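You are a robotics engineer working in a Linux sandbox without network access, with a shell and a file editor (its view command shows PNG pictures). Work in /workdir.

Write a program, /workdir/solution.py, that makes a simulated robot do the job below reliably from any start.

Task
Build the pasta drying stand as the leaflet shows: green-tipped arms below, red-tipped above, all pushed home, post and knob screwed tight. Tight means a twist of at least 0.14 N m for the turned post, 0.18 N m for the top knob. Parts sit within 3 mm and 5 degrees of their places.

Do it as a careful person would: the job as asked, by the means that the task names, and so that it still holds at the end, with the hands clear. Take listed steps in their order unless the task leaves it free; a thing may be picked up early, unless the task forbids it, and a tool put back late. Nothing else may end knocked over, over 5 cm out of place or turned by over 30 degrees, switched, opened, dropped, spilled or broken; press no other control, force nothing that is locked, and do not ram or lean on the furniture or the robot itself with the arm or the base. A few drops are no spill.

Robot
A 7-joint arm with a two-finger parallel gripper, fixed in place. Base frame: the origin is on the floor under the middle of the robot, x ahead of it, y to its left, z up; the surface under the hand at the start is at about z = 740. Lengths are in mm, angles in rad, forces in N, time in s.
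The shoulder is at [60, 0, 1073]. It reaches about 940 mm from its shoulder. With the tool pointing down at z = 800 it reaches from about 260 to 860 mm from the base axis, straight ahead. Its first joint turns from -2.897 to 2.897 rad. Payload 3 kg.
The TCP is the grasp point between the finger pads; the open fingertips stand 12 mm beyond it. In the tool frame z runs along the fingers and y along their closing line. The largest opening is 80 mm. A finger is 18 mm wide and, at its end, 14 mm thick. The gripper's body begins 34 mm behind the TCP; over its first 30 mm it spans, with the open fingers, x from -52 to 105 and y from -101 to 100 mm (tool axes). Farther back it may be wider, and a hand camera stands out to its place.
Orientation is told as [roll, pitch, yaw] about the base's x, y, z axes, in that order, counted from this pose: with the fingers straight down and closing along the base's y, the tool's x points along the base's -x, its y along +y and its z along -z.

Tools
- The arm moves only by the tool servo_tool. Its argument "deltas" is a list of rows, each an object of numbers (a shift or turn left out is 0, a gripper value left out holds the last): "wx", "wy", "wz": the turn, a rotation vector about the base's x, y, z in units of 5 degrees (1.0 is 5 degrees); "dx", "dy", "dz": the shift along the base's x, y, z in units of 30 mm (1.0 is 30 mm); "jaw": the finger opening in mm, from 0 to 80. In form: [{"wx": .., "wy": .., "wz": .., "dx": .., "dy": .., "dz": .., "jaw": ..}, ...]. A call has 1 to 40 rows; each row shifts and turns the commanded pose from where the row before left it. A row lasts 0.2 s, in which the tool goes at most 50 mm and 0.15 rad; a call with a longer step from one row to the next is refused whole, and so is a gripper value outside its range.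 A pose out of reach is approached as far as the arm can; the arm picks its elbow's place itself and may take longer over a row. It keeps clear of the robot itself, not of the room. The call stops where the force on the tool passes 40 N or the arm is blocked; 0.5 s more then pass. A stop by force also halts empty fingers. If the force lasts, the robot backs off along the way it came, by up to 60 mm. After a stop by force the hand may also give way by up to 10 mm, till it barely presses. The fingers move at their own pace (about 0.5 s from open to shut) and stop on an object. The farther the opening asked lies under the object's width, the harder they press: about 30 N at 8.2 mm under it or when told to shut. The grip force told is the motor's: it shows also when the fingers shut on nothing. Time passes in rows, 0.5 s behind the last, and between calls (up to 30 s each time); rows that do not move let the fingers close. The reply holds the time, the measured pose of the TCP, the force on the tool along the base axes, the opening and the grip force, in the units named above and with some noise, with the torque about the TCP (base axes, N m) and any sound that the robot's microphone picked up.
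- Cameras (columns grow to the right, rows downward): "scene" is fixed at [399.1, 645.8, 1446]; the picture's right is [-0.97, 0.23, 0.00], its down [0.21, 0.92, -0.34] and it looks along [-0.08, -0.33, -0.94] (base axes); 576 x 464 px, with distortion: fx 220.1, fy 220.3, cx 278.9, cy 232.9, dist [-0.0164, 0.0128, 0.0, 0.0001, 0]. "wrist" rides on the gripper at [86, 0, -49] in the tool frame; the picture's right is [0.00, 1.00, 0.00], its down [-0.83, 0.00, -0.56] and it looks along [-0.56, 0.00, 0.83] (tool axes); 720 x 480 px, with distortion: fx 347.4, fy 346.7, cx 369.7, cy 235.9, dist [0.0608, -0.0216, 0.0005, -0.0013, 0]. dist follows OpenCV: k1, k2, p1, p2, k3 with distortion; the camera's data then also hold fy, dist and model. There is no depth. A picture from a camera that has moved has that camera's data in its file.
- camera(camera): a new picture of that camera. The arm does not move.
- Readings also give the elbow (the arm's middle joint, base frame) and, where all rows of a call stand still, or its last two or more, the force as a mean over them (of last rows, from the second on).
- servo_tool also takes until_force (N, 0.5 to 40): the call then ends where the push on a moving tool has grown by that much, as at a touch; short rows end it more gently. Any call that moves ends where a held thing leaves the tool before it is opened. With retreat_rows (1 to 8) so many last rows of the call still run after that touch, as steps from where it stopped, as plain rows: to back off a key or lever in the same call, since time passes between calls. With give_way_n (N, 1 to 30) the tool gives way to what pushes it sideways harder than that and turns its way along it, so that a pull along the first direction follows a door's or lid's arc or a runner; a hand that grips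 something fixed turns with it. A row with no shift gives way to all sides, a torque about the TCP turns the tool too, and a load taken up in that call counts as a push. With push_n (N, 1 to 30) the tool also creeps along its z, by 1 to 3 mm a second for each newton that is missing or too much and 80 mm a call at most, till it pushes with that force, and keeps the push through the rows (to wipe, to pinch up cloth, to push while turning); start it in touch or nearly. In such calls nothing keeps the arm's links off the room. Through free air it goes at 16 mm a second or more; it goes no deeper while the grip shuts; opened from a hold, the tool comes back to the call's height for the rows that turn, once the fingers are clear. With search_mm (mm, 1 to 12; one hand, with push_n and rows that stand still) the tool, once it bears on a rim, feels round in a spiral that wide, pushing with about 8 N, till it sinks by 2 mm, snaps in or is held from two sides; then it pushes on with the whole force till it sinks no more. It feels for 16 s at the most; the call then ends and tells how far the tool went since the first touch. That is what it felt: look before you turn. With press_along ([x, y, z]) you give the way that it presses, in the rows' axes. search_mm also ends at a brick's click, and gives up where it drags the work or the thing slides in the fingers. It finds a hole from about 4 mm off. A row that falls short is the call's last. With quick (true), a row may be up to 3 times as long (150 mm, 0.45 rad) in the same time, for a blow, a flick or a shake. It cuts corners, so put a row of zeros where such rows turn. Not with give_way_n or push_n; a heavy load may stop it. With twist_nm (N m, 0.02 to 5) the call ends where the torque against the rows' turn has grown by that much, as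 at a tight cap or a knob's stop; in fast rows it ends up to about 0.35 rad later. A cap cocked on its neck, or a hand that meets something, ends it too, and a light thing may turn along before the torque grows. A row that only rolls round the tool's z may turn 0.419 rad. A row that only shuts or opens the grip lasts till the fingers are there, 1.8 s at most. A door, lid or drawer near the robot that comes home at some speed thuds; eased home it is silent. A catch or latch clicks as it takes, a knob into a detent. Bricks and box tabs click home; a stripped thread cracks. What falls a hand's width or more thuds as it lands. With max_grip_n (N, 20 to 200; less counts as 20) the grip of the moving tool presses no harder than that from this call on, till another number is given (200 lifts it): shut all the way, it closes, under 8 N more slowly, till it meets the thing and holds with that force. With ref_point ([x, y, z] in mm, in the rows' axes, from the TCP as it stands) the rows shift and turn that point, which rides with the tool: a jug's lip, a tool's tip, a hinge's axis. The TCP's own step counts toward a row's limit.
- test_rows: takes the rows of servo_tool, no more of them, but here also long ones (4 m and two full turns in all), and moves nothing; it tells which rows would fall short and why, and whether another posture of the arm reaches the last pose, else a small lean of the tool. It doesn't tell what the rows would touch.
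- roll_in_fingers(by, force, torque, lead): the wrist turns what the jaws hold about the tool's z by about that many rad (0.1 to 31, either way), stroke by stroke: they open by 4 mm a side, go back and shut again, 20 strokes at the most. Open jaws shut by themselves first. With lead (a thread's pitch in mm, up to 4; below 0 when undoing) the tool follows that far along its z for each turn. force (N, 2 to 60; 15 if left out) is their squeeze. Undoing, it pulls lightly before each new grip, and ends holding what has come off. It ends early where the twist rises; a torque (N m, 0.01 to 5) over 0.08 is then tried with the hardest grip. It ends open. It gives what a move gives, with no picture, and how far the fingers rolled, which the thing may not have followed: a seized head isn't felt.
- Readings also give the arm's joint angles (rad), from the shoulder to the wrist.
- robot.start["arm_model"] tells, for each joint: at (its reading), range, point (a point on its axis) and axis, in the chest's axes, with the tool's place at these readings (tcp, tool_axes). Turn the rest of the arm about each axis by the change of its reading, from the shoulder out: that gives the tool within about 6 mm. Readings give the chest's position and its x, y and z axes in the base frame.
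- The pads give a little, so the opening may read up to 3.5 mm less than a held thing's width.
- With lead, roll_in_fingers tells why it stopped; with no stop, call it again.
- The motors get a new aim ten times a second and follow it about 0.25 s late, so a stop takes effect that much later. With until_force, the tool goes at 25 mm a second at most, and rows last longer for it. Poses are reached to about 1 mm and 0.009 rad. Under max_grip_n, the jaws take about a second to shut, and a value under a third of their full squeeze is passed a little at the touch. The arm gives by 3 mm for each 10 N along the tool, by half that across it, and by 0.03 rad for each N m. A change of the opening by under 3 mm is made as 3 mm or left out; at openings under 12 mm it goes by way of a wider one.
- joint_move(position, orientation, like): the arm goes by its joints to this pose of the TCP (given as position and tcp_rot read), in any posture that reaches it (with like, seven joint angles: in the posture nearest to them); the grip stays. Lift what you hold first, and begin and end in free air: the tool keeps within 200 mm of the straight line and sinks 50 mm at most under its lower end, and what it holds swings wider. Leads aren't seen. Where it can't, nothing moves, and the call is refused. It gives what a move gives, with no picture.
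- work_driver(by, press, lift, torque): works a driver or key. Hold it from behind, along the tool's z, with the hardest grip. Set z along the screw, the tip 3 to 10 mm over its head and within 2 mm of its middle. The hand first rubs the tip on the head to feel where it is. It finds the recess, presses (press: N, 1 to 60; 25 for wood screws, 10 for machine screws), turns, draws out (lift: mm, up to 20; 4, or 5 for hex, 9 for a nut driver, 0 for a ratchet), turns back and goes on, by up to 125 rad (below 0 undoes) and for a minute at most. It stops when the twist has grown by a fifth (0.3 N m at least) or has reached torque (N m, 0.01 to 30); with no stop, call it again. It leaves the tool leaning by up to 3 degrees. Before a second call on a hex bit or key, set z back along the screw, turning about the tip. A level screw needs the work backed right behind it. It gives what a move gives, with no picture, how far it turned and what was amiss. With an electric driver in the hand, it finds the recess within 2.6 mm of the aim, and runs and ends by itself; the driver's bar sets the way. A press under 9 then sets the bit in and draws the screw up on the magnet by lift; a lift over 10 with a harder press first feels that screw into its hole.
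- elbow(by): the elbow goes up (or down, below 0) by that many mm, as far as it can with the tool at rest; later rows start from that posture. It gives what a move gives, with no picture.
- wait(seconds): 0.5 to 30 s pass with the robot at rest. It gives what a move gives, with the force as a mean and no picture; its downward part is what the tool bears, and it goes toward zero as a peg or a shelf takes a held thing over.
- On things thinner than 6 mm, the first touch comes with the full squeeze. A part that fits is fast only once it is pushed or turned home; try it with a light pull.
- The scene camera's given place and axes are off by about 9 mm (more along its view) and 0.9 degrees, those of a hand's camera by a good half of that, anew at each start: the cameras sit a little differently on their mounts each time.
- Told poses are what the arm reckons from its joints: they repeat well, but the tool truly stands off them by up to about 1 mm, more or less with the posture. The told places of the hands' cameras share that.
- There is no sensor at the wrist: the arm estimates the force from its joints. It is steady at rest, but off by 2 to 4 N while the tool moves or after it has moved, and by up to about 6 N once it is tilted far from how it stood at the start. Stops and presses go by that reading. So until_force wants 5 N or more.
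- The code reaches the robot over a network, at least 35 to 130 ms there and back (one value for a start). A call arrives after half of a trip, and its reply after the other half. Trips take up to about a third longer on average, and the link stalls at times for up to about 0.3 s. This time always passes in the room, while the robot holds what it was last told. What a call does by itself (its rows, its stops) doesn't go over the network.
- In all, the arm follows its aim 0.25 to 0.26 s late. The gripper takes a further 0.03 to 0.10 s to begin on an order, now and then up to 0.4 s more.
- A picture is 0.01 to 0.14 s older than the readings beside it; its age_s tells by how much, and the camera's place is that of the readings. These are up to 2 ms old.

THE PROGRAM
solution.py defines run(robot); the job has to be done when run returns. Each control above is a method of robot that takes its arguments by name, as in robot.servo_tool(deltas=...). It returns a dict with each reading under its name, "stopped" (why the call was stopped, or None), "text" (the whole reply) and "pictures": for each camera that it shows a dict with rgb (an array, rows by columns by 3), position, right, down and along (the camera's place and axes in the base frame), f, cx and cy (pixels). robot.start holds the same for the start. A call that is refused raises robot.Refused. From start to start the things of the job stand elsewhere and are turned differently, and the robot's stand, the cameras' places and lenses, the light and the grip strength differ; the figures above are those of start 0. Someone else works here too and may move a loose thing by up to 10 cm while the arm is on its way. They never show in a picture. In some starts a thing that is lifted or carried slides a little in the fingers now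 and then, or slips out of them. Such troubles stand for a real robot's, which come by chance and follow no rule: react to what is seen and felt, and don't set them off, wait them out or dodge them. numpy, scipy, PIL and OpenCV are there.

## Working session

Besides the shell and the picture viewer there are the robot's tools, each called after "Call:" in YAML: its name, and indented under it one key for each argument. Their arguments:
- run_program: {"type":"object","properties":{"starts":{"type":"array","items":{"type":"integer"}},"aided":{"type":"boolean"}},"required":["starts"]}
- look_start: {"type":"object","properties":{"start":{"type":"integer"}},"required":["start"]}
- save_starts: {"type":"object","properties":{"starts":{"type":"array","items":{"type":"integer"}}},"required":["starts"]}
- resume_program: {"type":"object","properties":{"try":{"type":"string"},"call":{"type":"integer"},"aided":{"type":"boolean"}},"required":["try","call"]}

Start 0 reads:
t: 0.0
position: [440.7, 91.0, 993.3]
tcp_rot: [0.0, 0.0, 0.0]
wrist_force: [0.0, 0.0, 0.0]
ft_torque: [0.0, 0.0, 0.0]
finger_gap: 80.0
finger_force: 0.1
joint angles: [0.216, -0.367, 0.017, 2.676, 0.009, 0.833, 0.229]
elbow: [24.0, -6.0, 1398.0]
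chest position: [0.1, 0.1, 1073.0]
chest axes: [[1.0, 0.0, 0.0], [0.0, 1.0, 0.0], [0.0, 0.0, 1.0]]
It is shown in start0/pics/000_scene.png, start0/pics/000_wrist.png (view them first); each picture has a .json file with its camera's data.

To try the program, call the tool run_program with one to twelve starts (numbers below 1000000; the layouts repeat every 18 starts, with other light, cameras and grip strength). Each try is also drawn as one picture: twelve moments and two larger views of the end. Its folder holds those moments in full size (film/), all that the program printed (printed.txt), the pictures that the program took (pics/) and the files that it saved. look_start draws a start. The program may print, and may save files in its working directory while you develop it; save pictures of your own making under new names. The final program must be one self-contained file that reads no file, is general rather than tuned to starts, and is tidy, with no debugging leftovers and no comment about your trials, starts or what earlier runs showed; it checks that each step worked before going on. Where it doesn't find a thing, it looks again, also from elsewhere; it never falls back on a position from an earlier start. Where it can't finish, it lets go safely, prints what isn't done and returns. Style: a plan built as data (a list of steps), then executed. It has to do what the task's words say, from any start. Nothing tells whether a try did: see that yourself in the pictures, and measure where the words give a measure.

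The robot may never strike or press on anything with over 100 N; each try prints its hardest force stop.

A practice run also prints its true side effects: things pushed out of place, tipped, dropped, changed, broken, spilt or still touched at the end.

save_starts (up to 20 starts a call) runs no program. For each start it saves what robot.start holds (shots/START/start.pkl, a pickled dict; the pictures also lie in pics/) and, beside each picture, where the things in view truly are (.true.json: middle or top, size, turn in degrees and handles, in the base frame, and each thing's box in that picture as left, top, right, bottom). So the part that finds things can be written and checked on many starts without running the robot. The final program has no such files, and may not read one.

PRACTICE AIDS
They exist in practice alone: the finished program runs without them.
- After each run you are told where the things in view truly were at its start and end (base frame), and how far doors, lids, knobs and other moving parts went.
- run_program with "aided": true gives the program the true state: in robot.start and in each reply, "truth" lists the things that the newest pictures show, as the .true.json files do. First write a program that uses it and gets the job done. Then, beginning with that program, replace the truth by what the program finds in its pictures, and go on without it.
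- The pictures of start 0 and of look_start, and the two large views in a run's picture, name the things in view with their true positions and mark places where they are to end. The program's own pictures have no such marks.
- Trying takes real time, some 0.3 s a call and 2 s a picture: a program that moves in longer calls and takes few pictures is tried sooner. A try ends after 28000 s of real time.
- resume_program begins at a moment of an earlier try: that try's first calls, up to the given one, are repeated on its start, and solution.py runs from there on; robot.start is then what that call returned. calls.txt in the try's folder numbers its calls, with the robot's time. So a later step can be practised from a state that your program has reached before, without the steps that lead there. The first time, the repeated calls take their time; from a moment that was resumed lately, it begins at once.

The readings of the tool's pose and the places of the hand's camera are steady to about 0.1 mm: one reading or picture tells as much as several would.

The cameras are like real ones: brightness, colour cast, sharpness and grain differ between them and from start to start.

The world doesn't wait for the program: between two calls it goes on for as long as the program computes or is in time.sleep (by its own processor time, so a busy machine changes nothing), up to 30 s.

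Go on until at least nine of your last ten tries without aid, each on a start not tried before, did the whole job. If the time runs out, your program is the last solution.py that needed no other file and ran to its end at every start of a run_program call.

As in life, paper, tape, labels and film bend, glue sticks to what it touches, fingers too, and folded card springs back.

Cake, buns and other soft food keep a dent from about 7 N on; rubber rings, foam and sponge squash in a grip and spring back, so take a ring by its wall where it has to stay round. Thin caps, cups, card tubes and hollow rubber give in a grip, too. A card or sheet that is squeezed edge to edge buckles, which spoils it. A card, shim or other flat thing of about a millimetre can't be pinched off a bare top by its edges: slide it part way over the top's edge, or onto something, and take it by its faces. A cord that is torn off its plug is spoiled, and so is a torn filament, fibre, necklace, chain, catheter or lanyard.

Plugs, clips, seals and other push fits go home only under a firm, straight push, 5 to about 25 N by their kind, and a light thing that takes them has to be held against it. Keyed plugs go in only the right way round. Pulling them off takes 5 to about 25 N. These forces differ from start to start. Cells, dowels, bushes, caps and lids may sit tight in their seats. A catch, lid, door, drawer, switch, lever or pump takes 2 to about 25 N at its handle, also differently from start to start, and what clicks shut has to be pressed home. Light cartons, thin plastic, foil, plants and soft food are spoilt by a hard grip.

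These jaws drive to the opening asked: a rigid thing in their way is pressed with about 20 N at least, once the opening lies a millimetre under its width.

```bash
cd /workdir; ls -laR . | head -50; cat start0/pics/*.json; nproc; free -g; python3 -V; pip list 2>/dev/null
```

```text
.:
total 16
drwxr-xr-x  4 agent agent 4096 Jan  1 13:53 .
drwxr-xr-x 22 root  root  4096 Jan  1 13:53 ..
drwxr-xr-x  2 agent agent 4096 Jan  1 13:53 pics
drwxr-xr-x  3 agent agent 4096 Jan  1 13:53 start0

./pics:
total 8
drwxr-xr-x 2 agent agent 4096 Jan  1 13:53 .
drwxr-xr-x 4 agent agent 4096 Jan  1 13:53 ..

./start0:
total 12
drwxr-xr-x 3 agent agent 4096 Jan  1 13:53 .
drwxr-xr-x 4 agent agent 4096 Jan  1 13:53 ..
drwxr-xr-x 2 agent agent 4096 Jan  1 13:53 pics

./start0/pics:
total 880
drwxr-xr-x 2 agent agent   4096 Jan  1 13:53 .
drwxr-xr-x 3 agent agent   4096 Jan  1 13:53 ..
-rw-r--r-- 1 agent agent    269 Jan  1  1970 000_scene.json
-rw-r--r-- 1 agent agent 391624 Jan  1  1970 000_scene.png
-rw-r--r-- 1 agent agent    271 Jan  1  1970 000_wrist.json
-rw-r--r-- 1 agent agent 489032 Jan  1  1970 000_wrist.png
{"position": [399.1, 645.8, 1446.0], "right": [-0.9741, 0.226, 0.0], "down": [0.2128, 0.9172, -0.3369], "along": [-0.0762, -0.3282, -0.9415], "f": 220.1, "cx": 278.9, "cy": 232.9, "fy": 220.3, "dist": [-0.0164, 0.0128, 0.0, 0.0001, 0], "model": "radial", "age_s": 0.04}{"position": [354.7, 90.9, 1042.9], "right": [-0.0011, 1.0, -0.0002], "down": [0.8272, 0.001, 0.5619], "along": [0.5619, 0.0005, -0.8272], "f": 347.4, "cx": 369.7, "cy": 235.9, "fy": 346.7, "dist": [0.0608, -0.0216, 0.0005, -0.0013, 0], "model": "radial", "age_s": 0.034}2
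               total        used        free      shared  buff/cache   available
Mem:               3           0           3           0           0           3
Swap:              0           0           0
Python 3.13.15
```

View /workdir/start0/pics/000_scene.png

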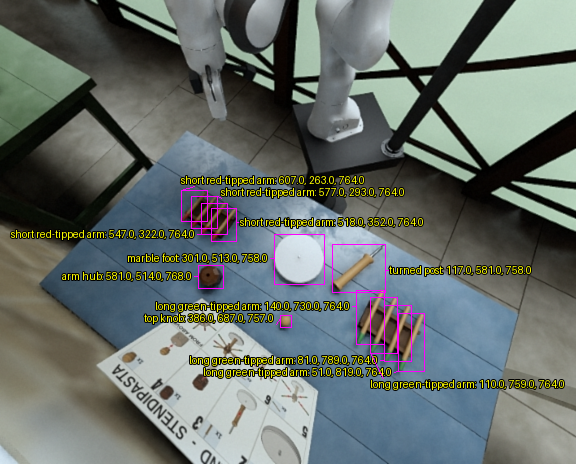

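View /workdir/start0/pics/000_wrist.png

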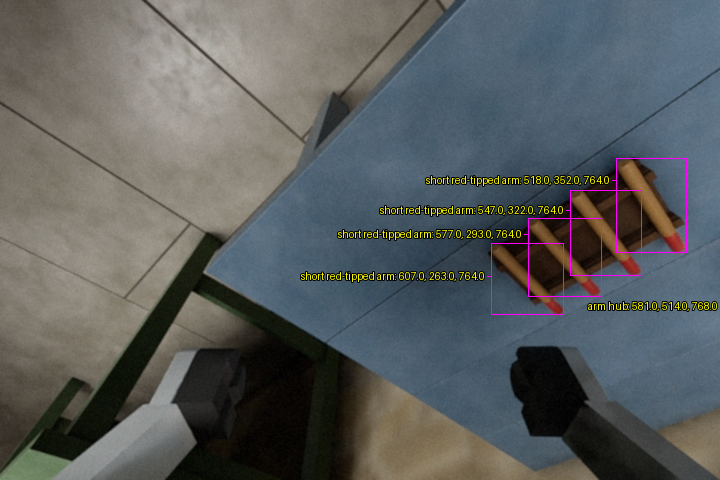

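Call:
save_starts:
  starts: [0,1,2,3,4,5,6,7,8,9,10,11,12,13,14,15,16,17]

```text
shots/0: start.pkl, pics/000_scene.true.json, pics/000_wrist.true.json
shots/1: start.pkl, pics/000_scene.true.json, pics/000_wrist.true.json
shots/2: start.pkl, pics/000_scene.true.json, pics/000_wrist.true.json
shots/3: start.pkl, pics/000_scene.true.json, pics/000_wrist.true.json
shots/4: start.pkl, pics/000_scene.true.json, pics/000_wrist.true.json
shots/5: start.pkl, pics/000_scene.true.json, pics/000_wrist.true.json
shots/6: start.pkl, pics/000_scene.true.json, pics/000_wrist.true.json
shots/7: start.pkl, pics/000_scene.true.json, pics/000_wrist.true.json
shots/8: start.pkl, pics/000_scene.true.json, pics/000_wrist.true.json
shots/9: start.pkl, pics/000_scene.true.json, pics/000_wrist.true.json
shots/10: start.pkl, pics/000_scene.true.json, pics/000_wrist.true.json
shots/11: start.pkl, pics/000_scene.true.json, pics/000_wrist.true.json
shots/12: start.pkl, pics/000_scene.true.json, pics/000_wrist.true.json
shots/13: start.pkl, pics/000_scene.true.json, pics/000_wrist.true.json
shots/14: start.pkl, pics/000_scene.true.json, pics/000_wrist.true.json
shots/15: start.pkl, pics/000_scene.true.json, pics/000_wrist.true.json
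shots/16: start.pkl, pics/000_scene.true.json, pics/000_wrist.true.json
shots/17: start.pkl, pics/000_scene.true.json, pics/000_wrist.true.json
```

Call:
look_start:
  start: 1

```text
t: 0.0
position: [180.2, 391.3, 1076.9]
tcp_rot: [0.0, 0.0, 0.0]
wrist_force: [0.0, 0.0, 0.0]
ft_torque: [0.0, 0.0, 0.0]
finger_gap: 80.0
finger_force: 0.0
joint angles: [1.251, -0.426, 0.021, 2.494, 0.009, 1.072, 1.265]
elbow: [40.9, -52.1, 1395.0]
chest position: [0.0, -0.0, 1073.0]
chest axes: [[1.0, 0.0002, 0.0], [-0.0002, 1.0, 0.0], [0.0, 0.0, 1.0]]
pictures: runs/002_start1/pics/000_scene.png, runs/002_start1/pics/000_wrist.png
```

```bash
cd /workdir; ls -R shots/0; cat shots/0/pics/000_scene.true.json; echo; python3 -c "
import pickle
d=pickle.load(open('shots/0/start.pkl','rb'))
for k,v in d.items():
    if k=='pictures':
        for c,p in v.items():
            print(c,{a:(b if a!='rgb' else b.shape) for a,b in p.items()})
    else: print(k,v)
"; python3 -c "
import numpy, scipy, cv2, PIL
print(numpy.__version__, scipy.__version__, cv2.__version__, PIL.__version__)
import matplotlib"
```

```text
shots/0:
pics
start.pkl

shots/0/pics:
000_scene.json
000_scene.png
000_scene.true.json
000_wrist.json
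000_wrist.png
000_wrist.true.json
{"time_s": 0.0, "things": [{"name": "marble foot", "centre": [301.0, 513.0, 758.0], "size": [160.0, 160.0, 36.0], "yaw": -36.0, "tilt": 0, "foot_top_z": [740.0, 776.0], "box": [274, 234, 324, 284]}, {"name": "arm hub", "centre": [581.0, 514.0, 768.0], "size": [58.0, 58.0, 56.0], "yaw": -119.0, "tilt": 0, "foot_top_z": [740.0, 796.0], "box": [198, 265, 223, 288]}, {"name": "long green-tipped arm", "centre": [51.0, 819.0, 764.0], "size": [12.0, 12.0, 170.0], "yaw": -45.0, "tilt": 90, "foot_top_z": [758.0, 770.0], "box": [398, 313, 424, 371]}, {"name": "long green-tipped arm", "centre": [81.0, 789.0, 764.0], "size": [12.0, 12.0, 170.0], "yaw": -45.0, "tilt": 90, "foot_top_z": [758.0, 770.0], "box": [384, 305, 411, 361]}, {"name": "long green-tipped arm", "centre": [110.0, 759.0, 764.0], "size": [12.0, 12.0, 170.0], "yaw": -45.0, "tilt": 90, "foot_top_z": [758.0, 770.0], "box": [370, 297, 397, 353]}, {"name": "long green-tipped arm", "centre": [140.0, 730.0, 764.0], "size": [12.0, 12.0, 170.0], "yaw": -45.0, "tilt": 90, "foot_top_z": [758.0, 770.0], "box": [356, 290, 384, 344]}, {"name": "short red-tipped arm", "centre": [518.0, 352.0, 764.0], "size": [12.0, 12.0, 130.0], "yaw": -45.0, "tilt": 90, "foot_top_z": [758.0, 770.0], "box": [211, 208, 236, 241]}, {"name": "short red-tipped arm", "centre": [547.0, 322.0, 764.0], "size": [12.0, 12.0, 130.0], "yaw": -45.0, "tilt": 90, "foot_top_z": [758.0, 770.0], "box": [201, 203, 227, 234]}, {"name": "short red-tipped arm", "centre": [577.0, 293.0, 764.0], "size": [12.0, 12.0, 130.0], "yaw": -45.0, "tilt": 90, "foot_top_z": [758.0, 770.0], "box": [191, 196, 217, 228]}, {"name": "short red-tipped arm", "centre": [607.0, 263.0, 764.0], "size": [12.0, 12.0, 130.0], "yaw": -45.0, "tilt": 90, "foot_top_z":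 [758.0, 770.0], "box": [181, 190, 207, 221]}, {"name": "turned post", "centre": [117.0, 581.0, 758.0], "size": [36.0, 36.0, 213.0], "yaw": -155.0, "tilt": 90, "foot_top_z": [740.0, 776.0], "box": [332, 244, 385, 292]}, {"name": "top knob", "centre": [386.0, 687.0, 757.0], "size": [32.0, 32.0, 34.0], "yaw": 18.0, "tilt": 0, "foot_top_z": [740.0, 774.0], "box": [280, 315, 291, 327]}]}
stopped None
text t: 0.0
position: [440.7, 91.0, 993.3]
tcp_rot: [0.0, 0.0, 0.0]
wrist_force: [0.0, 0.0, 0.0]
ft_torque: [0.0, 0.0, 0.0]
finger_gap: 80.0
finger_force: 0.1
joint angles: [0.216, -0.367, 0.017, 2.676, 0.009, 0.833, 0.229]
elbow: [24.0, -6.0, 1398.0]
chest position: [0.1, 0.1, 1073.0]
chest axes: [[1.0, 0.0, 0.0], [0.0, 1.0, 0.0], [0.0, 0.0, 1.0]]
t 0.0
position [440.7, 91.0, 993.3]
tcp_rot [0.0, 0.0, 0.0]
wrist_force [0.0, 0.0, 0.0]
ft_torque [0.0, 0.0, 0.0]
finger_gap 80.0
finger_force 0.1
joint angles [0.216, -0.367, 0.017, 2.676, 0.009, 0.833, 0.229]
elbow [24.0, -6.0, 1398.0]
chest position [0.1, 0.1, 1073.0]
chest axes [[1.0, 0.0, 0.0], [0.0, 1.0, 0.0], [0.0, 0.0, 1.0]]
scene {'position': array([ 399.1,  645.8, 1446. ]), 'right': array([-0.9741,  0.226 ,  0.    ]), 'down': array([ 0.2128,  0.9172, -0.3369]), 'along': array([-0.0762, -0.3282, -0.9415]), 'f': 220.1, 'cx': 278.9, 'cy': 232.9, 'fy': 220.3, 'dist': array([-0.0164,  0.0128,  0.    ,  0.0001,  0.    ]), 'model': 'radial', 'age_s': 0.04, 'rgb': (464, 576, 3)}
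wrist {'position': array([ 354.7,   90.9, 1042.9]), 'right': array([-1.1e-03,  1.0e+00, -2.0e-04]), 'down': array([0.8272, 0.001 , 0.5619]), 'along': array([ 5.619e-01,  5.000e-04, -8.272e-01]), 'f': 347.4, 'cx': 369.7, 'cy': 235.9, 'fy': 346.7, 'dist': array([ 0.0608, -0.0216,  0.0005, -0.0013,  0.    ]), 'model': 'radial', 'age_s': 0.034, 'rgb': (480, 720, 3)}
arm_model {'at': [0.21677, -0.366, 0.01815, 2.67472, 0.0082, 0.8327, 0.22829], 'range': [[-2.86234, 2.86234], [-1.72788, 1.72788], [-2.86234, 2.86234], [0.10472, 3.03687], [-2.86234, 2.86234], [-0.57596, 3.12414], [-3.64774, 2.07694]], 'point': [[60.0, 0.0, 0.0], [60.0, 0.0, 0.0], [-50.4, -24.3, 295.1], [24.5, -6.3, 324.6], [355.1, 71.1, 127.2], [355.1, 71.1, 127.2], [440.8, 91.0, 20.2]], 'axis': [[0.0, 0.0, 1.0], [-0.2151, 0.9766, 0.0], [-0.3495, -0.077, 0.9338], [-0.2316, 0.9728, -0.0065], [0.7206, 0.1671, -0.6729], [-0.2262, 0.9741, -0.0004], [0.0002, -0.0004, -1.0]], 'slides': [False, False, False, False, False, False, False], 'tcp': [440.9, 90.9, -79.8], 'tool_axes': [[-1.0, 0.0001, -0.0002], [0.0001, 1.0, -0.0004], [0.0002, -0.0004, -1.0]]}
2.3.5 1.16.1 4.12.0 12.3.0Traceback (most recent call last):
  File "<string>", line 4, in <module>
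    import matplotlib
ModuleNotFoundError: No module named 'matplotlib'
```

View /workdir/runs/002_start1/pics/000_scene.png

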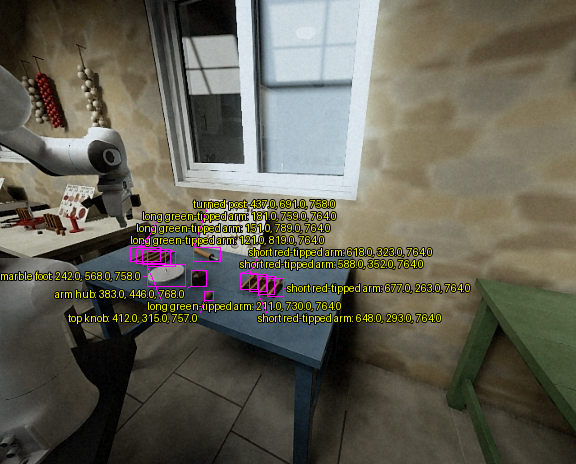

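View /workdir/runs/002_start1/pics/000_wrist.png

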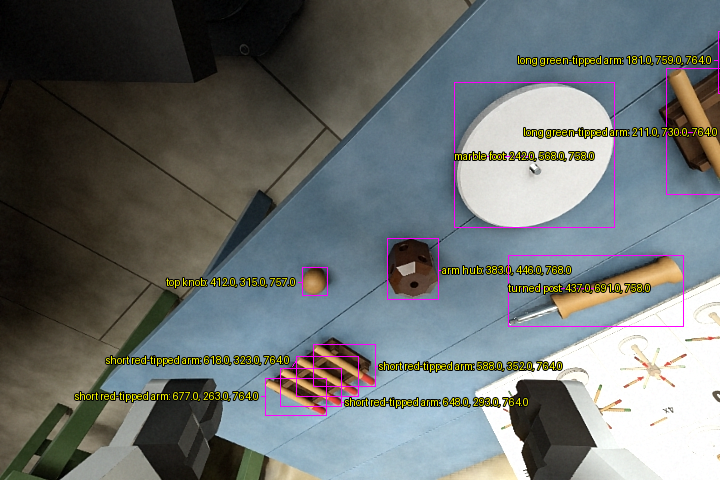

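```bash
cd /workdir; mkdir -p dev; cat > dev/lay.py <<'E'
import json,pickle,numpy as np,cv2
ims=[];ws=[]
for s in range(18):
    d=pickle.load(open(f'shots/{s}/start.pkl','rb'))
    th={}
    for c in ('scene','wrist'):
        for t in json.load(open(f'shots/{s}/pics/000_{c}.true.json'))['things']:
            th[(t['name'],tuple(t['centre']))]=t
    print('---',s,d['position'],d['tcp_rot'],'scene',d['pictures']['scene']['position'],d['pictures']['scene']['along'],d['pictures']['scene']['f'], d['pictures']['wrist']['f'],d['pictures']['wrist']['rgb'].shape, d['arm_model']['point'][0], d['chest position'])
    for k,t in th.items():
        print('  ',t['name'],t['centre'],t['size'],t['yaw'],t['tilt'],t['foot_top_z'])
    ims.append(cv2.resize(d['pictures']['scene']['rgb'],(576,464)));ws.append(cv2.resize(d['pictures']['wrist']['rgb'],(600,400)))
for n,L in (('sc',ims),('wr',ws)):
  for j in range(2):
    cv2.imwrite(f'dev/{n}{j}.png',np.vstack([np.hstack(L[j*9+i*3:j*9+i*3+3]) for i in range(3)])[...,::-1])
E
python3 dev/lay.py
```

```text
--- 0 [440.7, 91.0, 993.3] [0.0, 0.0, 0.0] scene [ 399.1  645.8 1446. ] [-0.0762 -0.3282 -0.9415] 220.1 347.4 (480, 720, 3) [60.0, 0.0, 0.0] [0.1, 0.1, 1073.0]
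   marble foot [301.0, 513.0, 758.0] [160.0, 160.0, 36.0] -36.0 0 [740.0, 776.0]
   arm hub [581.0, 514.0, 768.0] [58.0, 58.0, 56.0] -119.0 0 [740.0, 796.0]
   long green-tipped arm [51.0, 819.0, 764.0] [12.0, 12.0, 170.0] -45.0 90 [758.0, 770.0]
   long green-tipped arm [81.0, 789.0, 764.0] [12.0, 12.0, 170.0] -45.0 90 [758.0, 770.0]
   long green-tipped arm [110.0, 759.0, 764.0] [12.0, 12.0, 170.0] -45.0 90 [758.0, 770.0]
   long green-tipped arm [140.0, 730.0, 764.0] [12.0, 12.0, 170.0] -45.0 90 [758.0, 770.0]
   short red-tipped arm [518.0, 352.0, 764.0] [12.0, 12.0, 130.0] -45.0 90 [758.0, 770.0]
   short red-tipped arm [547.0, 322.0, 764.0] [12.0, 12.0, 130.0] -45.0 90 [758.0, 770.0]
   short red-tipped arm [577.0, 293.0, 764.0] [12.0, 12.0, 130.0] -45.0 90 [758.0, 770.0]
   short red-tipped arm [607.0, 263.0, 764.0] [12.0, 12.0, 130.0] -45.0 90 [758.0, 770.0]
   turned post [117.0, 581.0, 758.0] [36.0, 36.0, 213.0] -155.0 90 [740.0, 776.0]
   top knob [386.0, 687.0, 757.0] [32.0, 32.0, 34.0] 18.0 0 [740.0, 774.0]
--- 1 [180.2, 391.3, 1076.9] [0.0, 0.0, 0.0] scene [ 404.1 -488.8 1293.6] [ 0.3259  0.8782 -0.3501] 226.7 347.4 (480, 720, 3) [60.0, 0.0, 0.0] [0.0, -0.0, 1073.0]
   marble foot [242.0, 568.0, 758.0] [160.0, 160.0, 36.0] 49.0 0 [740.0, 776.0]
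   arm hub [383.0, 446.0, 768.0] [58.0, 58.0, 56.0] 24.0 0 [740.0, 796.0]
   long green-tipped arm [121.0, 819.0, 764.0] [12.0, 12.0, 170.0] -45.0 90 [758.0, 770.0]
   long green-tipped arm [151.0, 789.0, 764.0] [12.0, 12.0, 170.0] -45.0 90 [758.0, 770.0]
   long green-tipped arm [181.0, 759.0, 764.0] [12.0, 12.0, 170.0] -45.0 90 [758.0, 770.0]
   long green-tipped arm [211.0, 730.0, 764.0] [12.0, 12.0, 170.0] -45.0 90 [758.0, 770.0]
   short red-tipped arm [588.0, 352.0, 764.0] [12.0, 12.0, 130.0] -45.0 90 [758.0, 770.0]
   short red-tipped arm [618.0, 323.0, 764.0] [12.0, 12.0, 130.0] -45.0 90 [758.0, 770.0]
   short red-tipped arm [648.0, 293.0, 764.0] [12.0, 12.0, 130.0] -45.0 90 [758.0, 770.0]
   short red-tipped arm [677.0, 263.0, 764.0] [12.0, 12.0, 130.0] -45.0 90 [758.0, 770.0]
   turned post [437.0, 691.0, 758.0] [36.0, 36.0, 213.0] -60.0 90 [740.0, 776.0]
   top knob [412.0, 315.0, 757.0] [32.0, 32.0, 34.0] -142.0 0 [740.0, 774.0]
--- 2 [508.7, 233.7, 1011.1] [0.0, 0.0, 0.0] scene [ 225.  -488.6 1454.7] [ 0.3866  0.8851 -0.2591] 259.9 347.4 (480, 720, 3) [60.0, 0.0, 0.0] [0.1, -0.2, 1072.9]
   marble foot [470.0, 500.0, 758.0] [160.0, 160.0, 36.0] -43.0 0 [740.0, 776.0]
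   arm hub [393.0, 333.0, 768.0] [58.0, 58.0, 56.0] 11.0 0 [740.0, 796.0]
   long green-tipped arm [51.0, 819.0, 764.0] [12.0, 12.0, 170.0] -45.0 90 [758.0, 770.0]
   long green-tipped arm [81.0, 789.0, 764.0] [12.0, 12.0, 170.0] -45.0 90 [758.0, 770.0]
   long green-tipped arm [110.0, 759.0, 764.0] [12.0, 12.0, 170.0] -45.0 90 [758.0, 770.0]
   long green-tipped arm [140.0, 730.0, 764.0] [12.0, 12.0, 170.0] -45.0 90 [758.0, 770.0]
   short red-tipped arm [518.0, 352.0, 764.0] [12.0, 12.0, 130.0] -45.0 90 [758.0, 770.0]
   short red-tipped arm [547.0, 322.0, 764.0] [12.0, 12.0, 130.0] -45.0 90 [758.0, 770.0]
   short red-tipped arm [577.0, 293.0, 764.0] [12.0, 12.0, 130.0] -45.0 90 [758.0, 770.0]
   short red-tipped arm [607.0, 263.0, 764.0] [12.0, 12.0, 130.0] -45.0 90 [758.0, 770.0]
   turned post [280.0, 413.0, 758.0] [36.0, 36.0, 213.0] 4.0 90 [740.0, 776.0]
   top knob [353.0, 601.0, 757.0] [32.0, 32.0, 34.0] -153.0 0 [740.0, 774.0]
--- 3 [215.3, 423.1, 1037.1] [-0.002, 0.0, 0.0] scene [ 397.5  644.9 1286.5] [-0.1889 -0.4021 -0.8959] 215.1 347.4 (480, 720, 3) [60.0, 0.0, 0.0] [-0.2, -0.0, 1072.9]
   marble foot [236.0, 553.0, 758.0] [160.0, 160.0, 36.0] -33.0 0 [740.0, 776.0]
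   arm hub [479.0, 428.0, 768.0] [58.0, 58.0, 56.0] 169.0 0 [740.0, 796.0]
   long green-tipped arm [121.0, 819.0, 764.0] [12.0, 12.0, 170.0] -45.0 90 [758.0, 770.0]
   long green-tipped arm [151.0, 789.0, 764.0] [12.0, 12.0, 170.0] -45.0 90 [758.0, 770.0]
   long green-tipped arm [181.0, 759.0, 764.0] [12.0, 12.0, 170.0] -45.0 90 [758.0, 770.0]
   long green-tipped arm [211.0, 730.0, 764.0] [12.0, 12.0, 170.0] -45.0 90 [758.0, 770.0]
   short red-tipped arm [588.0, 352.0, 764.0] [12.0, 12.0, 130.0] -45.0 90 [758.0, 770.0]
   short red-tipped arm [618.0, 323.0, 764.0] [12.0, 12.0, 130.0] -45.0 90 [758.0, 770.0]
   short red-tipped arm [648.0, 293.0, 764.0] [12.0, 12.0, 130.0] -45.0 90 [758.0, 770.0]
   short red-tipped arm [677.0, 263.0, 764.0] [12.0, 12.0, 130.0] -45.0 90 [758.0, 770.0]
   turned post [416.0, 662.0, 758.0] [36.0, 36.0, 213.0] -85.0 90 [740.0, 776.0]
   top knob [364.0, 365.0, 757.0] [32.0, 32.0, 34.0] 55.0 0 [740.0, 774.0]
--- 4 [208.8, 338.4, 1072.2] [0.0, 0.0, -0.001] scene [ 397.2  498.2 1445.7] [-0.2171 -0.141  -0.9659] 276.8 347.4 (480, 720, 3) [60.0, 0.0, 0.0] [0.0, 0.1, 1072.9]
   marble foot [241.0, 442.0, 758.0] [160.0, 160.0, 36.0] -18.0 0 [740.0, 776.0]
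   arm hub [458.0, 430.0, 768.0] [58.0, 58.0, 56.0] -33.0 0 [740.0, 796.0]
   long green-tipped arm [15.0, 783.0, 764.0] [12.0, 12.0, 170.0] -45.0 90 [758.0, 770.0]
   long green-tipped arm [45.0, 754.0, 764.0] [12.0, 12.0, 170.0] -45.0 90 [758.0, 770.0]
   long green-tipped arm [75.0, 724.0, 764.0] [12.0, 12.0, 170.0] -45.0 90 [758.0, 770.0]
   long green-tipped arm [105.0, 694.0, 764.0] [12.0, 12.0, 170.0] -45.0 90 [758.0, 770.0]
   short red-tipped arm [482.0, 317.0, 764.0] [12.0, 12.0, 130.0] -45.0 90 [758.0, 770.0]
   short red-tipped arm [512.0, 287.0, 764.0] [12.0, 12.0, 130.0] -45.0 90 [758.0, 770.0]
   short red-tipped arm [542.0, 257.0, 764.0] [12.0, 12.0, 130.0] -45.0 90 [758.0, 770.0]
   short red-tipped arm [571.0, 228.0, 764.0] [12.0, 12.0, 130.0] -45.0 90 [758.0, 770.0]
   turned post [173.0, 665.0, 758.0] [36.0, 36.0, 213.0] -129.0 90 [740.0, 776.0]
   top knob [628.0, 351.0, 757.0] [32.0, 32.0, 34.0] 162.0 0 [740.0, 774.0]
--- 5 [323.9, 428.2, 1078.8] [0.002, -0.002, -0.002] scene [  55.4  502.5 1286.7] [ 0.4197  0.1887 -0.8878] 201.0 347.4 (480, 720, 3) [60.0, 0.0, 0.0] [0.0, -0.0, 1073.0]
   marble foot [238.0, 551.0, 758.0] [160.0, 160.0, 36.0] 163.0 0 [740.0, 776.0]
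   arm hub [272.0, 339.0, 768.0] [58.0, 58.0, 56.0] 73.0 0 [740.0, 796.0]
   long green-tipped arm [-20.0, 819.0, 764.0] [12.0, 12.0, 170.0] -45.0 90 [758.0, 770.0]
   long green-tipped arm [10.0, 789.0, 764.0] [12.0, 12.0, 170.0] -45.0 90 [758.0, 770.0]
   long green-tipped arm [40.0, 759.0, 764.0] [12.0, 12.0, 170.0] -45.0 90 [758.0, 770.0]
   long green-tipped arm [69.0, 730.0, 764.0] [12.0, 12.0, 170.0] -45.0 90 [758.0, 770.0]
   short red-tipped arm [447.0, 352.0, 764.0] [12.0, 12.0, 130.0] -45.0 90 [758.0, 770.0]
   short red-tipped arm [477.0, 322.0, 764.0] [12.0, 12.0, 130.0] -45.0 90 [758.0, 770.0]
   short red-tipped arm [506.0, 293.0, 764.0] [12.0, 12.0, 130.0] -45.0 90 [758.0, 770.0]
   short red-tipped arm [536.0, 263.0, 764.0] [12.0, 12.0, 130.0] -45.0 90 [758.0, 770.0]
   turned post [120.0, 663.0, 758.0] [36.0, 36.0, 213.0] 27.0 90 [740.0, 776.0]
   top knob [438.0, 553.0, 757.0] [32.0, 32.0, 34.0] -134.0 0 [740.0, 774.0]
--- 6 [355.5, 391.6, 1061.3] [-0.002, 0.0, 0.0] scene [  51.1  645.8 1445.9] [ 0.0871 -0.3227 -0.9425] 248.9 347.4 (480, 720, 3) [60.0, 0.0, 0.0] [0.0, 0.0, 1073.0]
   marble foot [283.0, 510.0, 758.0] [160.0, 160.0, 36.0] -45.0 0 [740.0, 776.0]
   arm hub [357.0, 684.0, 768.0] [58.0, 58.0, 56.0] -9.0 0 [740.0, 796.0]
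   long green-tipped arm [-20.0, 819.0, 764.0] [12.0, 12.0, 170.0] -45.0 90 [758.0, 770.0]
   long green-tipped arm [10.0, 789.0, 764.0] [12.0, 12.0, 170.0] -45.0 90 [758.0, 770.0]
   long green-tipped arm [39.0, 759.0, 764.0] [12.0, 12.0, 170.0] -45.0 90 [758.0, 770.0]
   long green-tipped arm [69.0, 730.0, 764.0] [12.0, 12.0, 170.0] -45.0 90 [758.0, 770.0]
   short red-tipped arm [447.0, 352.0, 764.0] [12.0, 12.0, 130.0] -45.0 90 [758.0, 770.0]
   short red-tipped arm [477.0, 323.0, 764.0] [12.0, 12.0, 130.0] -45.0 90 [758.0, 770.0]
   short red-tipped arm [506.0, 293.0, 764.0] [12.0, 12.0, 130.0] -45.0 90 [758.0, 770.0]
   short red-tipped arm [536.0, 263.0, 764.0] [12.0, 12.0, 130.0] -45.0 90 [758.0, 770.0]
   turned post [132.0, 630.0, 758.0] [36.0, 36.0, 213.0] -86.0 90 [740.0, 776.0]
   top knob [208.0, 739.0, 757.0] [32.0, 32.0, 34.0] -95.0 0 [740.0, 774.0]
--- 7 [255.5, 408.0, 988.8] [0.0, 0.0, 0.002] scene [ 396.   645.5 1286.7] [-0.3092 -0.3501 -0.8842] 276.3 347.4 (480, 720, 3) [60.0, 0.0, 0.0] [0.0, 0.1, 1073.1]
   marble foot [213.0, 412.0, 758.0] [160.0, 160.0, 36.0] -61.0 0 [740.0, 776.0]
   arm hub [329.0, 552.0, 768.0] [58.0, 58.0, 56.0] 21.0 0 [740.0, 796.0]
   long green-tipped arm [-20.0, 819.0, 764.0] [12.0, 12.0, 170.0] -45.0 90 [758.0, 770.0]
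   long green-tipped arm [10.0, 789.0, 764.0] [12.0, 12.0, 170.0] -45.0 90 [758.0, 770.0]
   long green-tipped arm [39.0, 759.0, 764.0] [12.0, 12.0, 170.0] -45.0 90 [758.0, 770.0]
   long green-tipped arm [69.0, 730.0, 764.0] [12.0, 12.0, 170.0] -45.0 90 [758.0, 770.0]
   short red-tipped arm [447.0, 352.0, 764.0] [12.0, 12.0, 130.0] -45.0 90 [758.0, 770.0]
   short red-tipped arm [477.0, 323.0, 764.0] [12.0, 12.0, 130.0] -45.0 90 [758.0, 770.0]
   short red-tipped arm [506.0, 293.0, 764.0] [12.0, 12.0, 130.0] -45.0 90 [758.0, 770.0]
   short red-tipped arm [536.0, 263.0, 764.0] [12.0, 12.0, 130.0] -45.0 90 [758.0, 770.0]
   turned post [182.0, 712.0, 758.0] [36.0, 36.0, 213.0] 67.0 90 [740.0, 776.0]
   top knob [283.0, 620.0, 757.0] [32.0, 32.0, 34.0] 157.0 0 [740.0, 774.0]
   leaflet [432.0, 786.0, 873.0] [420.0, 193.0, 265.0] -44.0 0 [740.0, 1005.0]
--- 8 [501.4, 46.7, 1049.7] [0.0, 0.0, -0.002] scene [ 221.  -638.8 1452. ] [ 0.073   0.8764 -0.4759] 220.7 347.4 (480, 720, 3) [60.0, 0.0, 0.0] [0.1, 0.0, 1072.9]
   marble foot [450.0, 328.0, 758.0] [160.0, 160.0, 36.0] 142.0 0 [740.0, 776.0]
   arm hub [591.0, 153.0, 768.0] [58.0, 58.0, 56.0] -8.0 0 [740.0, 796.0]
   long green-tipped arm [565.0, 643.0, 764.0] [12.0, 12.0, 170.0] -90.0 90 [758.0, 770.0]
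   long green-tipped arm [565.0, 601.0, 764.0] [12.0, 12.0, 170.0] -90.0 90 [758.0, 770.0]
   long green-tipped arm [565.0, 559.0, 764.0] [12.0, 12.0, 170.0] -90.0 90 [758.0, 770.0]
   long green-tipped arm [565.0, 517.0, 764.0] [12.0, 12.0, 170.0] -90.0 90 [758.0, 770.0]
   short red-tipped arm [565.0, -17.0, 764.0] [12.0, 12.0, 130.0] -90.0 90 [758.0, 770.0]
   short red-tipped arm [565.0, -59.0, 764.0] [12.0, 12.0, 130.0] -90.0 90 [758.0, 770.0]
   short red-tipped arm [565.0, -101.0, 764.0] [12.0, 12.0, 130.0] -90.0 90 [758.0, 770.0]
   short red-tipped arm [565.0, -143.0, 764.0] [12.0, 12.0, 130.0] -90.0 90 [758.0, 770.0]
   turned post [653.0, 463.0, 758.0] [36.0, 36.0, 213.0] 179.0 90 [740.0, 776.0]
   top knob [666.0, 80.0, 757.0] [32.0, 32.0, 34.0] -18.0 0 [740.0, 774.0]
--- 9 [280.4, 335.5, 1001.7] [0.0, 0.0, 0.0] scene [  56.2  646.8 1287.3] [ 0.4789 -0.2556 -0.8398] 275.0 347.4 (480, 720, 3) [60.0, 0.0, 0.0] [0.1, 0.1, 1073.0]
   marble foot [325.0, 458.0, 758.0] [160.0, 160.0, 36.0] 136.0 0 [740.0, 776.0]
   arm hub [578.0, 557.0, 768.0] [58.0, 58.0, 56.0] -74.0 0 [740.0, 796.0]
   long green-tipped arm [157.0, 784.0, 764.0] [12.0, 12.0, 170.0] -45.0 90 [758.0, 770.0]
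   long green-tipped arm [187.0, 754.0, 764.0] [12.0, 12.0, 170.0] -45.0 90 [758.0, 770.0]
   long green-tipped arm [216.0, 724.0, 764.0] [12.0, 12.0, 170.0] -45.0 90 [758.0, 770.0]
   long green-tipped arm [246.0, 694.0, 764.0] [12.0, 12.0, 170.0] -45.0 90 [758.0, 770.0]
   short red-tipped arm [624.0, 317.0, 764.0] [12.0, 12.0, 130.0] -45.0 90 [758.0, 770.0]
   short red-tipped arm [653.0, 287.0, 764.0] [12.0, 12.0, 130.0] -45.0 90 [758.0, 770.0]
   short red-tipped arm [683.0, 258.0, 764.0] [12.0, 12.0, 130.0] -45.0 90 [758.0, 770.0]
   short red-tipped arm [713.0, 228.0, 764.0] [12.0, 12.0, 130.0] -45.0 90 [758.0, 770.0]
   turned post [437.0, 635.0, 758.0] [36.0, 36.0, 213.0] -10.0 90 [740.0, 776.0]
   top knob [514.0, 312.0, 757.0] [32.0, 32.0, 34.0] -138.0 0 [740.0, 774.0]
--- 10 [439.3, 292.6, 1091.4] [0.0, 0.0, 0.002] scene [ 225.3  500.4 1286.4] [ 0.4171  0.0287 -0.9084] 195.3 347.4 (480, 720, 3) [60.0, 0.0, 0.0] [-0.0, 0.0, 1073.0]
   marble foot [327.0, 364.0, 758.0] [160.0, 160.0, 36.0] -35.0 0 [740.0, 776.0]
   arm hub [382.0, 542.0, 768.0] [58.0, 58.0, 56.0] -57.0 0 [740.0, 796.0]
   long green-tipped arm [122.0, 748.0, 764.0] [12.0, 12.0, 170.0] -45.0 90 [758.0, 770.0]
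   long green-tipped arm [151.0, 718.0, 764.0] [12.0, 12.0, 170.0] -45.0 90 [758.0, 770.0]
   long green-tipped arm [181.0, 689.0, 764.0] [12.0, 12.0, 170.0] -45.0 90 [758.0, 770.0]
   long green-tipped arm [211.0, 659.0, 764.0] [12.0, 12.0, 170.0] -45.0 90 [758.0, 770.0]
   short red-tipped arm [588.0, 281.0, 764.0] [12.0, 12.0, 130.0] -45.0 90 [758.0, 770.0]
   short red-tipped arm [618.0, 252.0, 764.0] [12.0, 12.0, 130.0] -45.0 90 [758.0, 770.0]
   short red-tipped arm [648.0, 222.0, 764.0] [12.0, 12.0, 130.0] -45.0 90 [758.0, 770.0]
   short red-tipped arm [677.0, 192.0, 764.0] [12.0, 12.0, 130.0] -45.0 90 [758.0, 770.0]
   turned post [313.0, 588.0, 758.0] [36.0, 36.0, 213.0] -132.0 90 [740.0, 776.0]
   top knob [550.0, 355.0, 757.0] [32.0, 32.0, 34.0] 43.0 0 [740.0, 774.0]
--- 11 [174.7, 378.0, 999.9] [0.0, 0.0, 0.0] scene [ 397.4  644.7 1286.7] [-0.2104 -0.4128 -0.8862] 238.0 347.4 (480, 720, 3) [60.0, 0.0, 0.0] [0.0, 0.0, 1073.2]
   marble foot [264.0, 479.0, 758.0] [160.0, 160.0, 36.0] -133.0 0 [740.0, 776.0]
   arm hub [371.0, 398.0, 768.0] [58.0, 58.0, 56.0] 41.0 0 [740.0, 796.0]
   long green-tipped arm [86.0, 783.0, 764.0] [12.0, 12.0, 170.0] -45.0 90 [758.0, 770.0]
   long green-tipped arm [116.0, 754.0, 764.0] [12.0, 12.0, 170.0] -45.0 90 [758.0, 770.0]
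   long green-tipped arm [146.0, 724.0, 764.0] [12.0, 12.0, 170.0] -45.0 90 [758.0, 770.0]
   long green-tipped arm [175.0, 694.0, 764.0] [12.0, 12.0, 170.0] -45.0 90 [758.0, 770.0]
   short red-tipped arm [553.0, 317.0, 764.0] [12.0, 12.0, 130.0] -45.0 90 [758.0, 770.0]
   short red-tipped arm [583.0, 287.0, 764.0] [12.0, 12.0, 130.0] -45.0 90 [758.0, 770.0]
   short red-tipped arm [612.0, 258.0, 764.0] [12.0, 12.0, 130.0] -45.0 90 [758.0, 770.0]
   short red-tipped arm [642.0, 228.0, 764.0] [12.0, 12.0, 130.0] -45.0 90 [758.0, 770.0]
   turned post [187.0, 632.0, 758.0] [36.0, 36.0, 213.0] -161.0 90 [740.0, 776.0]
   top knob [514.0, 430.0, 757.0] [32.0, 32.0, 34.0] -161.0 0 [740.0, 774.0]
--- 12 [469.1, 111.4, 1010.2] [-0.002, 0.003, -0.001] scene [  52.   644.5 1446.6] [ 0.1577 -0.4262 -0.8908] 224.8 347.4 (480, 720, 3) [60.0, 0.0, 0.0] [-0.1, 0.0, 1072.9]
   marble foot [275.0, 316.0, 758.0] [160.0, 160.0, 36.0] 118.0 0 [740.0, 776.0]
   arm hub [535.0, 494.0, 768.0] [58.0, 58.0, 56.0] 31.0 0 [740.0, 796.0]
   long green-tipped arm [51.0, 748.0, 764.0] [12.0, 12.0, 170.0] -45.0 90 [758.0, 770.0]
   long green-tipped arm [81.0, 718.0, 764.0] [12.0, 12.0, 170.0] -45.0 90 [758.0, 770.0]
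   long green-tipped arm [110.0, 689.0, 764.0] [12.0, 12.0, 170.0] -45.0 90 [758.0, 770.0]
   long green-tipped arm [140.0, 659.0, 764.0] [12.0, 12.0, 170.0] -45.0 90 [758.0, 770.0]
   short red-tipped arm [518.0, 281.0, 764.0] [12.0, 12.0, 130.0] -45.0 90 [758.0, 770.0]
   short red-tipped arm [547.0, 252.0, 764.0] [12.0, 12.0, 130.0] -45.0 90 [758.0, 770.0]
   short red-tipped arm [577.0, 222.0, 764.0] [12.0, 12.0, 130.0] -45.0 90 [758.0, 770.0]
   short red-tipped arm [607.0, 192.0, 764.0] [12.0, 12.0, 130.0] -45.0 90 [758.0, 770.0]
   turned post [95.0, 452.0, 758.0] [36.0, 36.0, 213.0] 147.0 90 [740.0, 776.0]
   top knob [467.0, 361.0, 757.0] [32.0, 32.0, 34.0] 38.0 0 [740.0, 774.0]
--- 13 [379.9, 131.4, 1073.3] [0.0, 0.0, 0.0] scene [  53.   644.9 1446.7] [ 0.239  -0.4014 -0.8842] 195.3 347.4 (480, 720, 3) [60.0, 0.0, 0.0] [0.2, 0.1, 1073.0]
   marble foot [320.0, 542.0, 758.0] [160.0, 160.0, 36.0] -48.0 0 [740.0, 776.0]
   arm hub [235.0, 315.0, 768.0] [58.0, 58.0, 56.0] 150.0 0 [740.0, 796.0]
   long green-tipped arm [-20.0, 819.0, 764.0] [12.0, 12.0, 170.0] -45.0 90 [758.0, 770.0]
   long green-tipped arm [10.0, 789.0, 764.0] [12.0, 12.0, 170.0] -45.0 90 [758.0, 770.0]
   long green-tipped arm [39.0, 759.0, 764.0] [12.0, 12.0, 170.0] -45.0 90 [758.0, 770.0]
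   long green-tipped arm [69.0, 730.0, 764.0] [12.0, 12.0, 170.0] -45.0 90 [758.0, 770.0]
   short red-tipped arm [447.0, 352.0, 764.0] [12.0, 12.0, 130.0] -45.0 90 [758.0, 770.0]
   short red-tipped arm [477.0, 323.0, 764.0] [12.0, 12.0, 130.0] -45.0 90 [758.0, 770.0]
   short red-tipped arm [506.0, 293.0, 764.0] [12.0, 12.0, 130.0] -45.0 90 [758.0, 770.0]
   short red-tipped arm [536.0, 263.0, 764.0] [12.0, 12.0, 130.0] -45.0 90 [758.0, 770.0]
   turned post [140.0, 692.0, 758.0] [36.0, 36.0, 213.0] -122.0 90 [740.0, 776.0]
   top knob [259.0, 677.0, 757.0] [32.0, 32.0, 34.0] 106.0 0 [740.0, 774.0]
--- 14 [56.3, 369.4, 1065.8] [0.003, -0.009, 0.005] scene [ 396.3  645.1 1446.7] [-0.2834 -0.3847 -0.8785] 267.6 347.4 (480, 720, 3) [60.0, 0.0, 0.0] [-0.1, -0.0, 1073.1]
   marble foot [270.0, 331.0, 758.0] [160.0, 160.0, 36.0] -144.0 0 [740.0, 776.0]
   arm hub [513.0, 407.0, 768.0] [58.0, 58.0, 56.0] 26.0 0 [740.0, 796.0]
   long green-tipped arm [51.0, 748.0, 764.0] [12.0, 12.0, 170.0] -45.0 90 [758.0, 770.0]
   long green-tipped arm [80.0, 718.0, 764.0] [12.0, 12.0, 170.0] -45.0 90 [758.0, 770.0]
   long green-tipped arm [110.0, 689.0, 764.0] [12.0, 12.0, 170.0] -45.0 90 [758.0, 770.0]
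   long green-tipped arm [140.0, 659.0, 764.0] [12.0, 12.0, 170.0] -45.0 90 [758.0, 770.0]
   short red-tipped arm [518.0, 282.0, 764.0] [12.0, 12.0, 130.0] -45.0 90 [758.0, 770.0]
   short red-tipped arm [547.0, 252.0, 764.0] [12.0, 12.0, 130.0] -45.0 90 [758.0, 770.0]
   short red-tipped arm [577.0, 222.0, 764.0] [12.0, 12.0, 130.0] -45.0 90 [758.0, 770.0]
   short red-tipped arm [607.0, 192.0, 764.0] [12.0, 12.0, 130.0] -45.0 90 [758.0, 770.0]
   turned post [436.0, 530.0, 758.0] [36.0, 36.0, 213.0] -1.0 90 [740.0, 776.0]
   top knob [282.0, 601.0, 757.0] [32.0, 32.0, 34.0] -110.0 0 [740.0, 774.0]
--- 15 [361.4, 369.7, 1073.4] [0.0, -0.002, 0.002] scene [  49.6  646.3 1285.8] [-0.0288 -0.2902 -0.9565] 195.3 347.4 (480, 720, 3) [60.0, 0.0, 0.0] [-0.0, -0.0, 1072.8]
   marble foot [350.0, 525.0, 758.0] [160.0, 160.0, 36.0] -115.0 0 [740.0, 776.0]
   arm hub [642.0, 180.0, 768.0] [58.0, 58.0, 56.0] 5.0 0 [740.0, 796.0]
   long green-tipped arm [-20.0, 819.0, 764.0] [12.0, 12.0, 170.0] -45.0 90 [758.0, 770.0]
   long green-tipped arm [10.0, 789.0, 764.0] [12.0, 12.0, 170.0] -45.0 90 [758.0, 770.0]
   long green-tipped arm [39.0, 759.0, 764.0] [12.0, 12.0, 170.0] -45.0 90 [758.0, 770.0]
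   long green-tipped arm [69.0, 730.0, 764.0] [12.0, 12.0, 170.0] -45.0 90 [758.0, 770.0]
   short red-tipped arm [447.0, 352.0, 764.0] [12.0, 12.0, 130.0] -45.0 90 [758.0, 770.0]
   short red-tipped arm [477.0, 323.0, 764.0] [12.0, 12.0, 130.0] -45.0 90 [758.0, 770.0]
   short red-tipped arm [506.0, 293.0, 764.0] [12.0, 12.0, 130.0] -45.0 90 [758.0, 770.0]
   short red-tipped arm [536.0, 263.0, 764.0] [12.0, 12.0, 130.0] -45.0 90 [758.0, 770.0]
   turned post [95.0, 545.0, 758.0] [36.0, 36.0, 213.0] 56.0 90 [740.0, 776.0]
   top knob [493.0, 469.0, 757.0] [32.0, 32.0, 34.0] 127.0 0 [740.0, 774.0]
   leaflet [503.0, 723.0, 873.0] [420.0, 193.0, 265.0] -40.0 0 [740.0, 1005.0]
--- 16 [349.8, 330.0, 1084.5] [0.001, -0.002, 0.0] scene [  52.5 -491.3 1448.9] [ 0.1993  0.6807 -0.7049] 269.9 347.4 (480, 720, 3) [60.0, 0.0, 0.0] [-0.0, 0.0, 1072.9]
   marble foot [466.0, 109.0, 758.0] [160.0, 160.0, 36.0] -151.0 0 [740.0, 776.0]
   arm hub [626.0, -54.0, 768.0] [58.0, 58.0, 56.0] 170.0 0 [740.0, 796.0]
   long green-tipped arm [565.0, 543.0, 764.0] [12.0, 12.0, 170.0] -90.0 90 [758.0, 770.0]
   long green-tipped arm [565.0, 501.0, 764.0] [12.0, 12.0, 170.0] -90.0 90 [758.0, 770.0]
   long green-tipped arm [565.0, 459.0, 764.0] [12.0, 12.0, 170.0] -90.0 90 [758.0, 770.0]
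   long green-tipped arm [565.0, 417.0, 764.0] [12.0, 12.0, 170.0] -90.0 90 [758.0, 770.0]
   short red-tipped arm [565.0, -117.0, 764.0] [12.0, 12.0, 130.0] -90.0 90 [758.0, 770.0]
   short red-tipped arm [565.0, -159.0, 764.0] [12.0, 12.0, 130.0] -90.0 90 [758.0, 770.0]
   short red-tipped arm [565.0, -201.0, 764.0] [12.0, 12.0, 130.0] -90.0 90 [758.0, 770.0]
   short red-tipped arm [565.0, -243.0, 764.0] [12.0, 12.0, 130.0] -90.0 90 [758.0, 770.0]
   turned post [629.0, 56.0, 758.0] [36.0, 36.0, 213.0] -135.0 90 [740.0, 776.0]
   top knob [606.0, 324.0, 757.0] [32.0, 32.0, 34.0] 43.0 0 [740.0, 774.0]
--- 17 [300.3, 395.6, 1002.8] [0.0, -0.002, 0.0] scene [ 219.3  645.5 1286. ] [-0.0539 -0.3534 -0.9339] 259.6 347.4 (480, 720, 3) [60.0, 0.0, 0.0] [0.2, 0.1, 1073.2]
   marble foot [288.0, 380.0, 758.0] [160.0, 160.0, 36.0] -90.0 0 [740.0, 776.0]
   arm hub [575.0, 372.0, 768.0] [58.0, 58.0, 56.0] -98.0 0 [740.0, 796.0]
   long green-tipped arm [86.0, 713.0, 764.0] [12.0, 12.0, 170.0] -45.0 90 [758.0, 770.0]
   long green-tipped arm [116.0, 683.0, 764.0] [12.0, 12.0, 170.0] -45.0 90 [758.0, 770.0]
   long green-tipped arm [146.0, 653.0, 764.0] [12.0, 12.0, 170.0] -45.0 90 [758.0, 770.0]
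   long green-tipped arm [175.0, 624.0, 764.0] [12.0, 12.0, 170.0] -45.0 90 [758.0, 770.0]
   short red-tipped arm [553.0, 246.0, 764.0] [12.0, 12.0, 130.0] -45.0 90 [758.0, 770.0]
   short red-tipped arm [583.0, 216.0, 764.0] [12.0, 12.0, 130.0] -45.0 90 [758.0, 770.0]
   short red-tipped arm [612.0, 187.0, 764.0] [12.0, 12.0, 130.0] -45.0 90 [758.0, 770.0]
   short red-tipped arm [642.0, 157.0, 764.0] [12.0, 12.0, 130.0] -45.0 90 [758.0, 770.0]
   turned post [-9.0, 748.0, 758.0] [36.0, 36.0, 213.0] 76.0 90 [740.0, 776.0]
   top knob [326.0, 549.0, 757.0] [32.0, 32.0, 34.0] -126.0 0 [740.0, 774.0]
   leaflet [615.0, 645.0, 873.0] [420.0, 193.0, 265.0] -53.0 0 [740.0, 1005.0]
```

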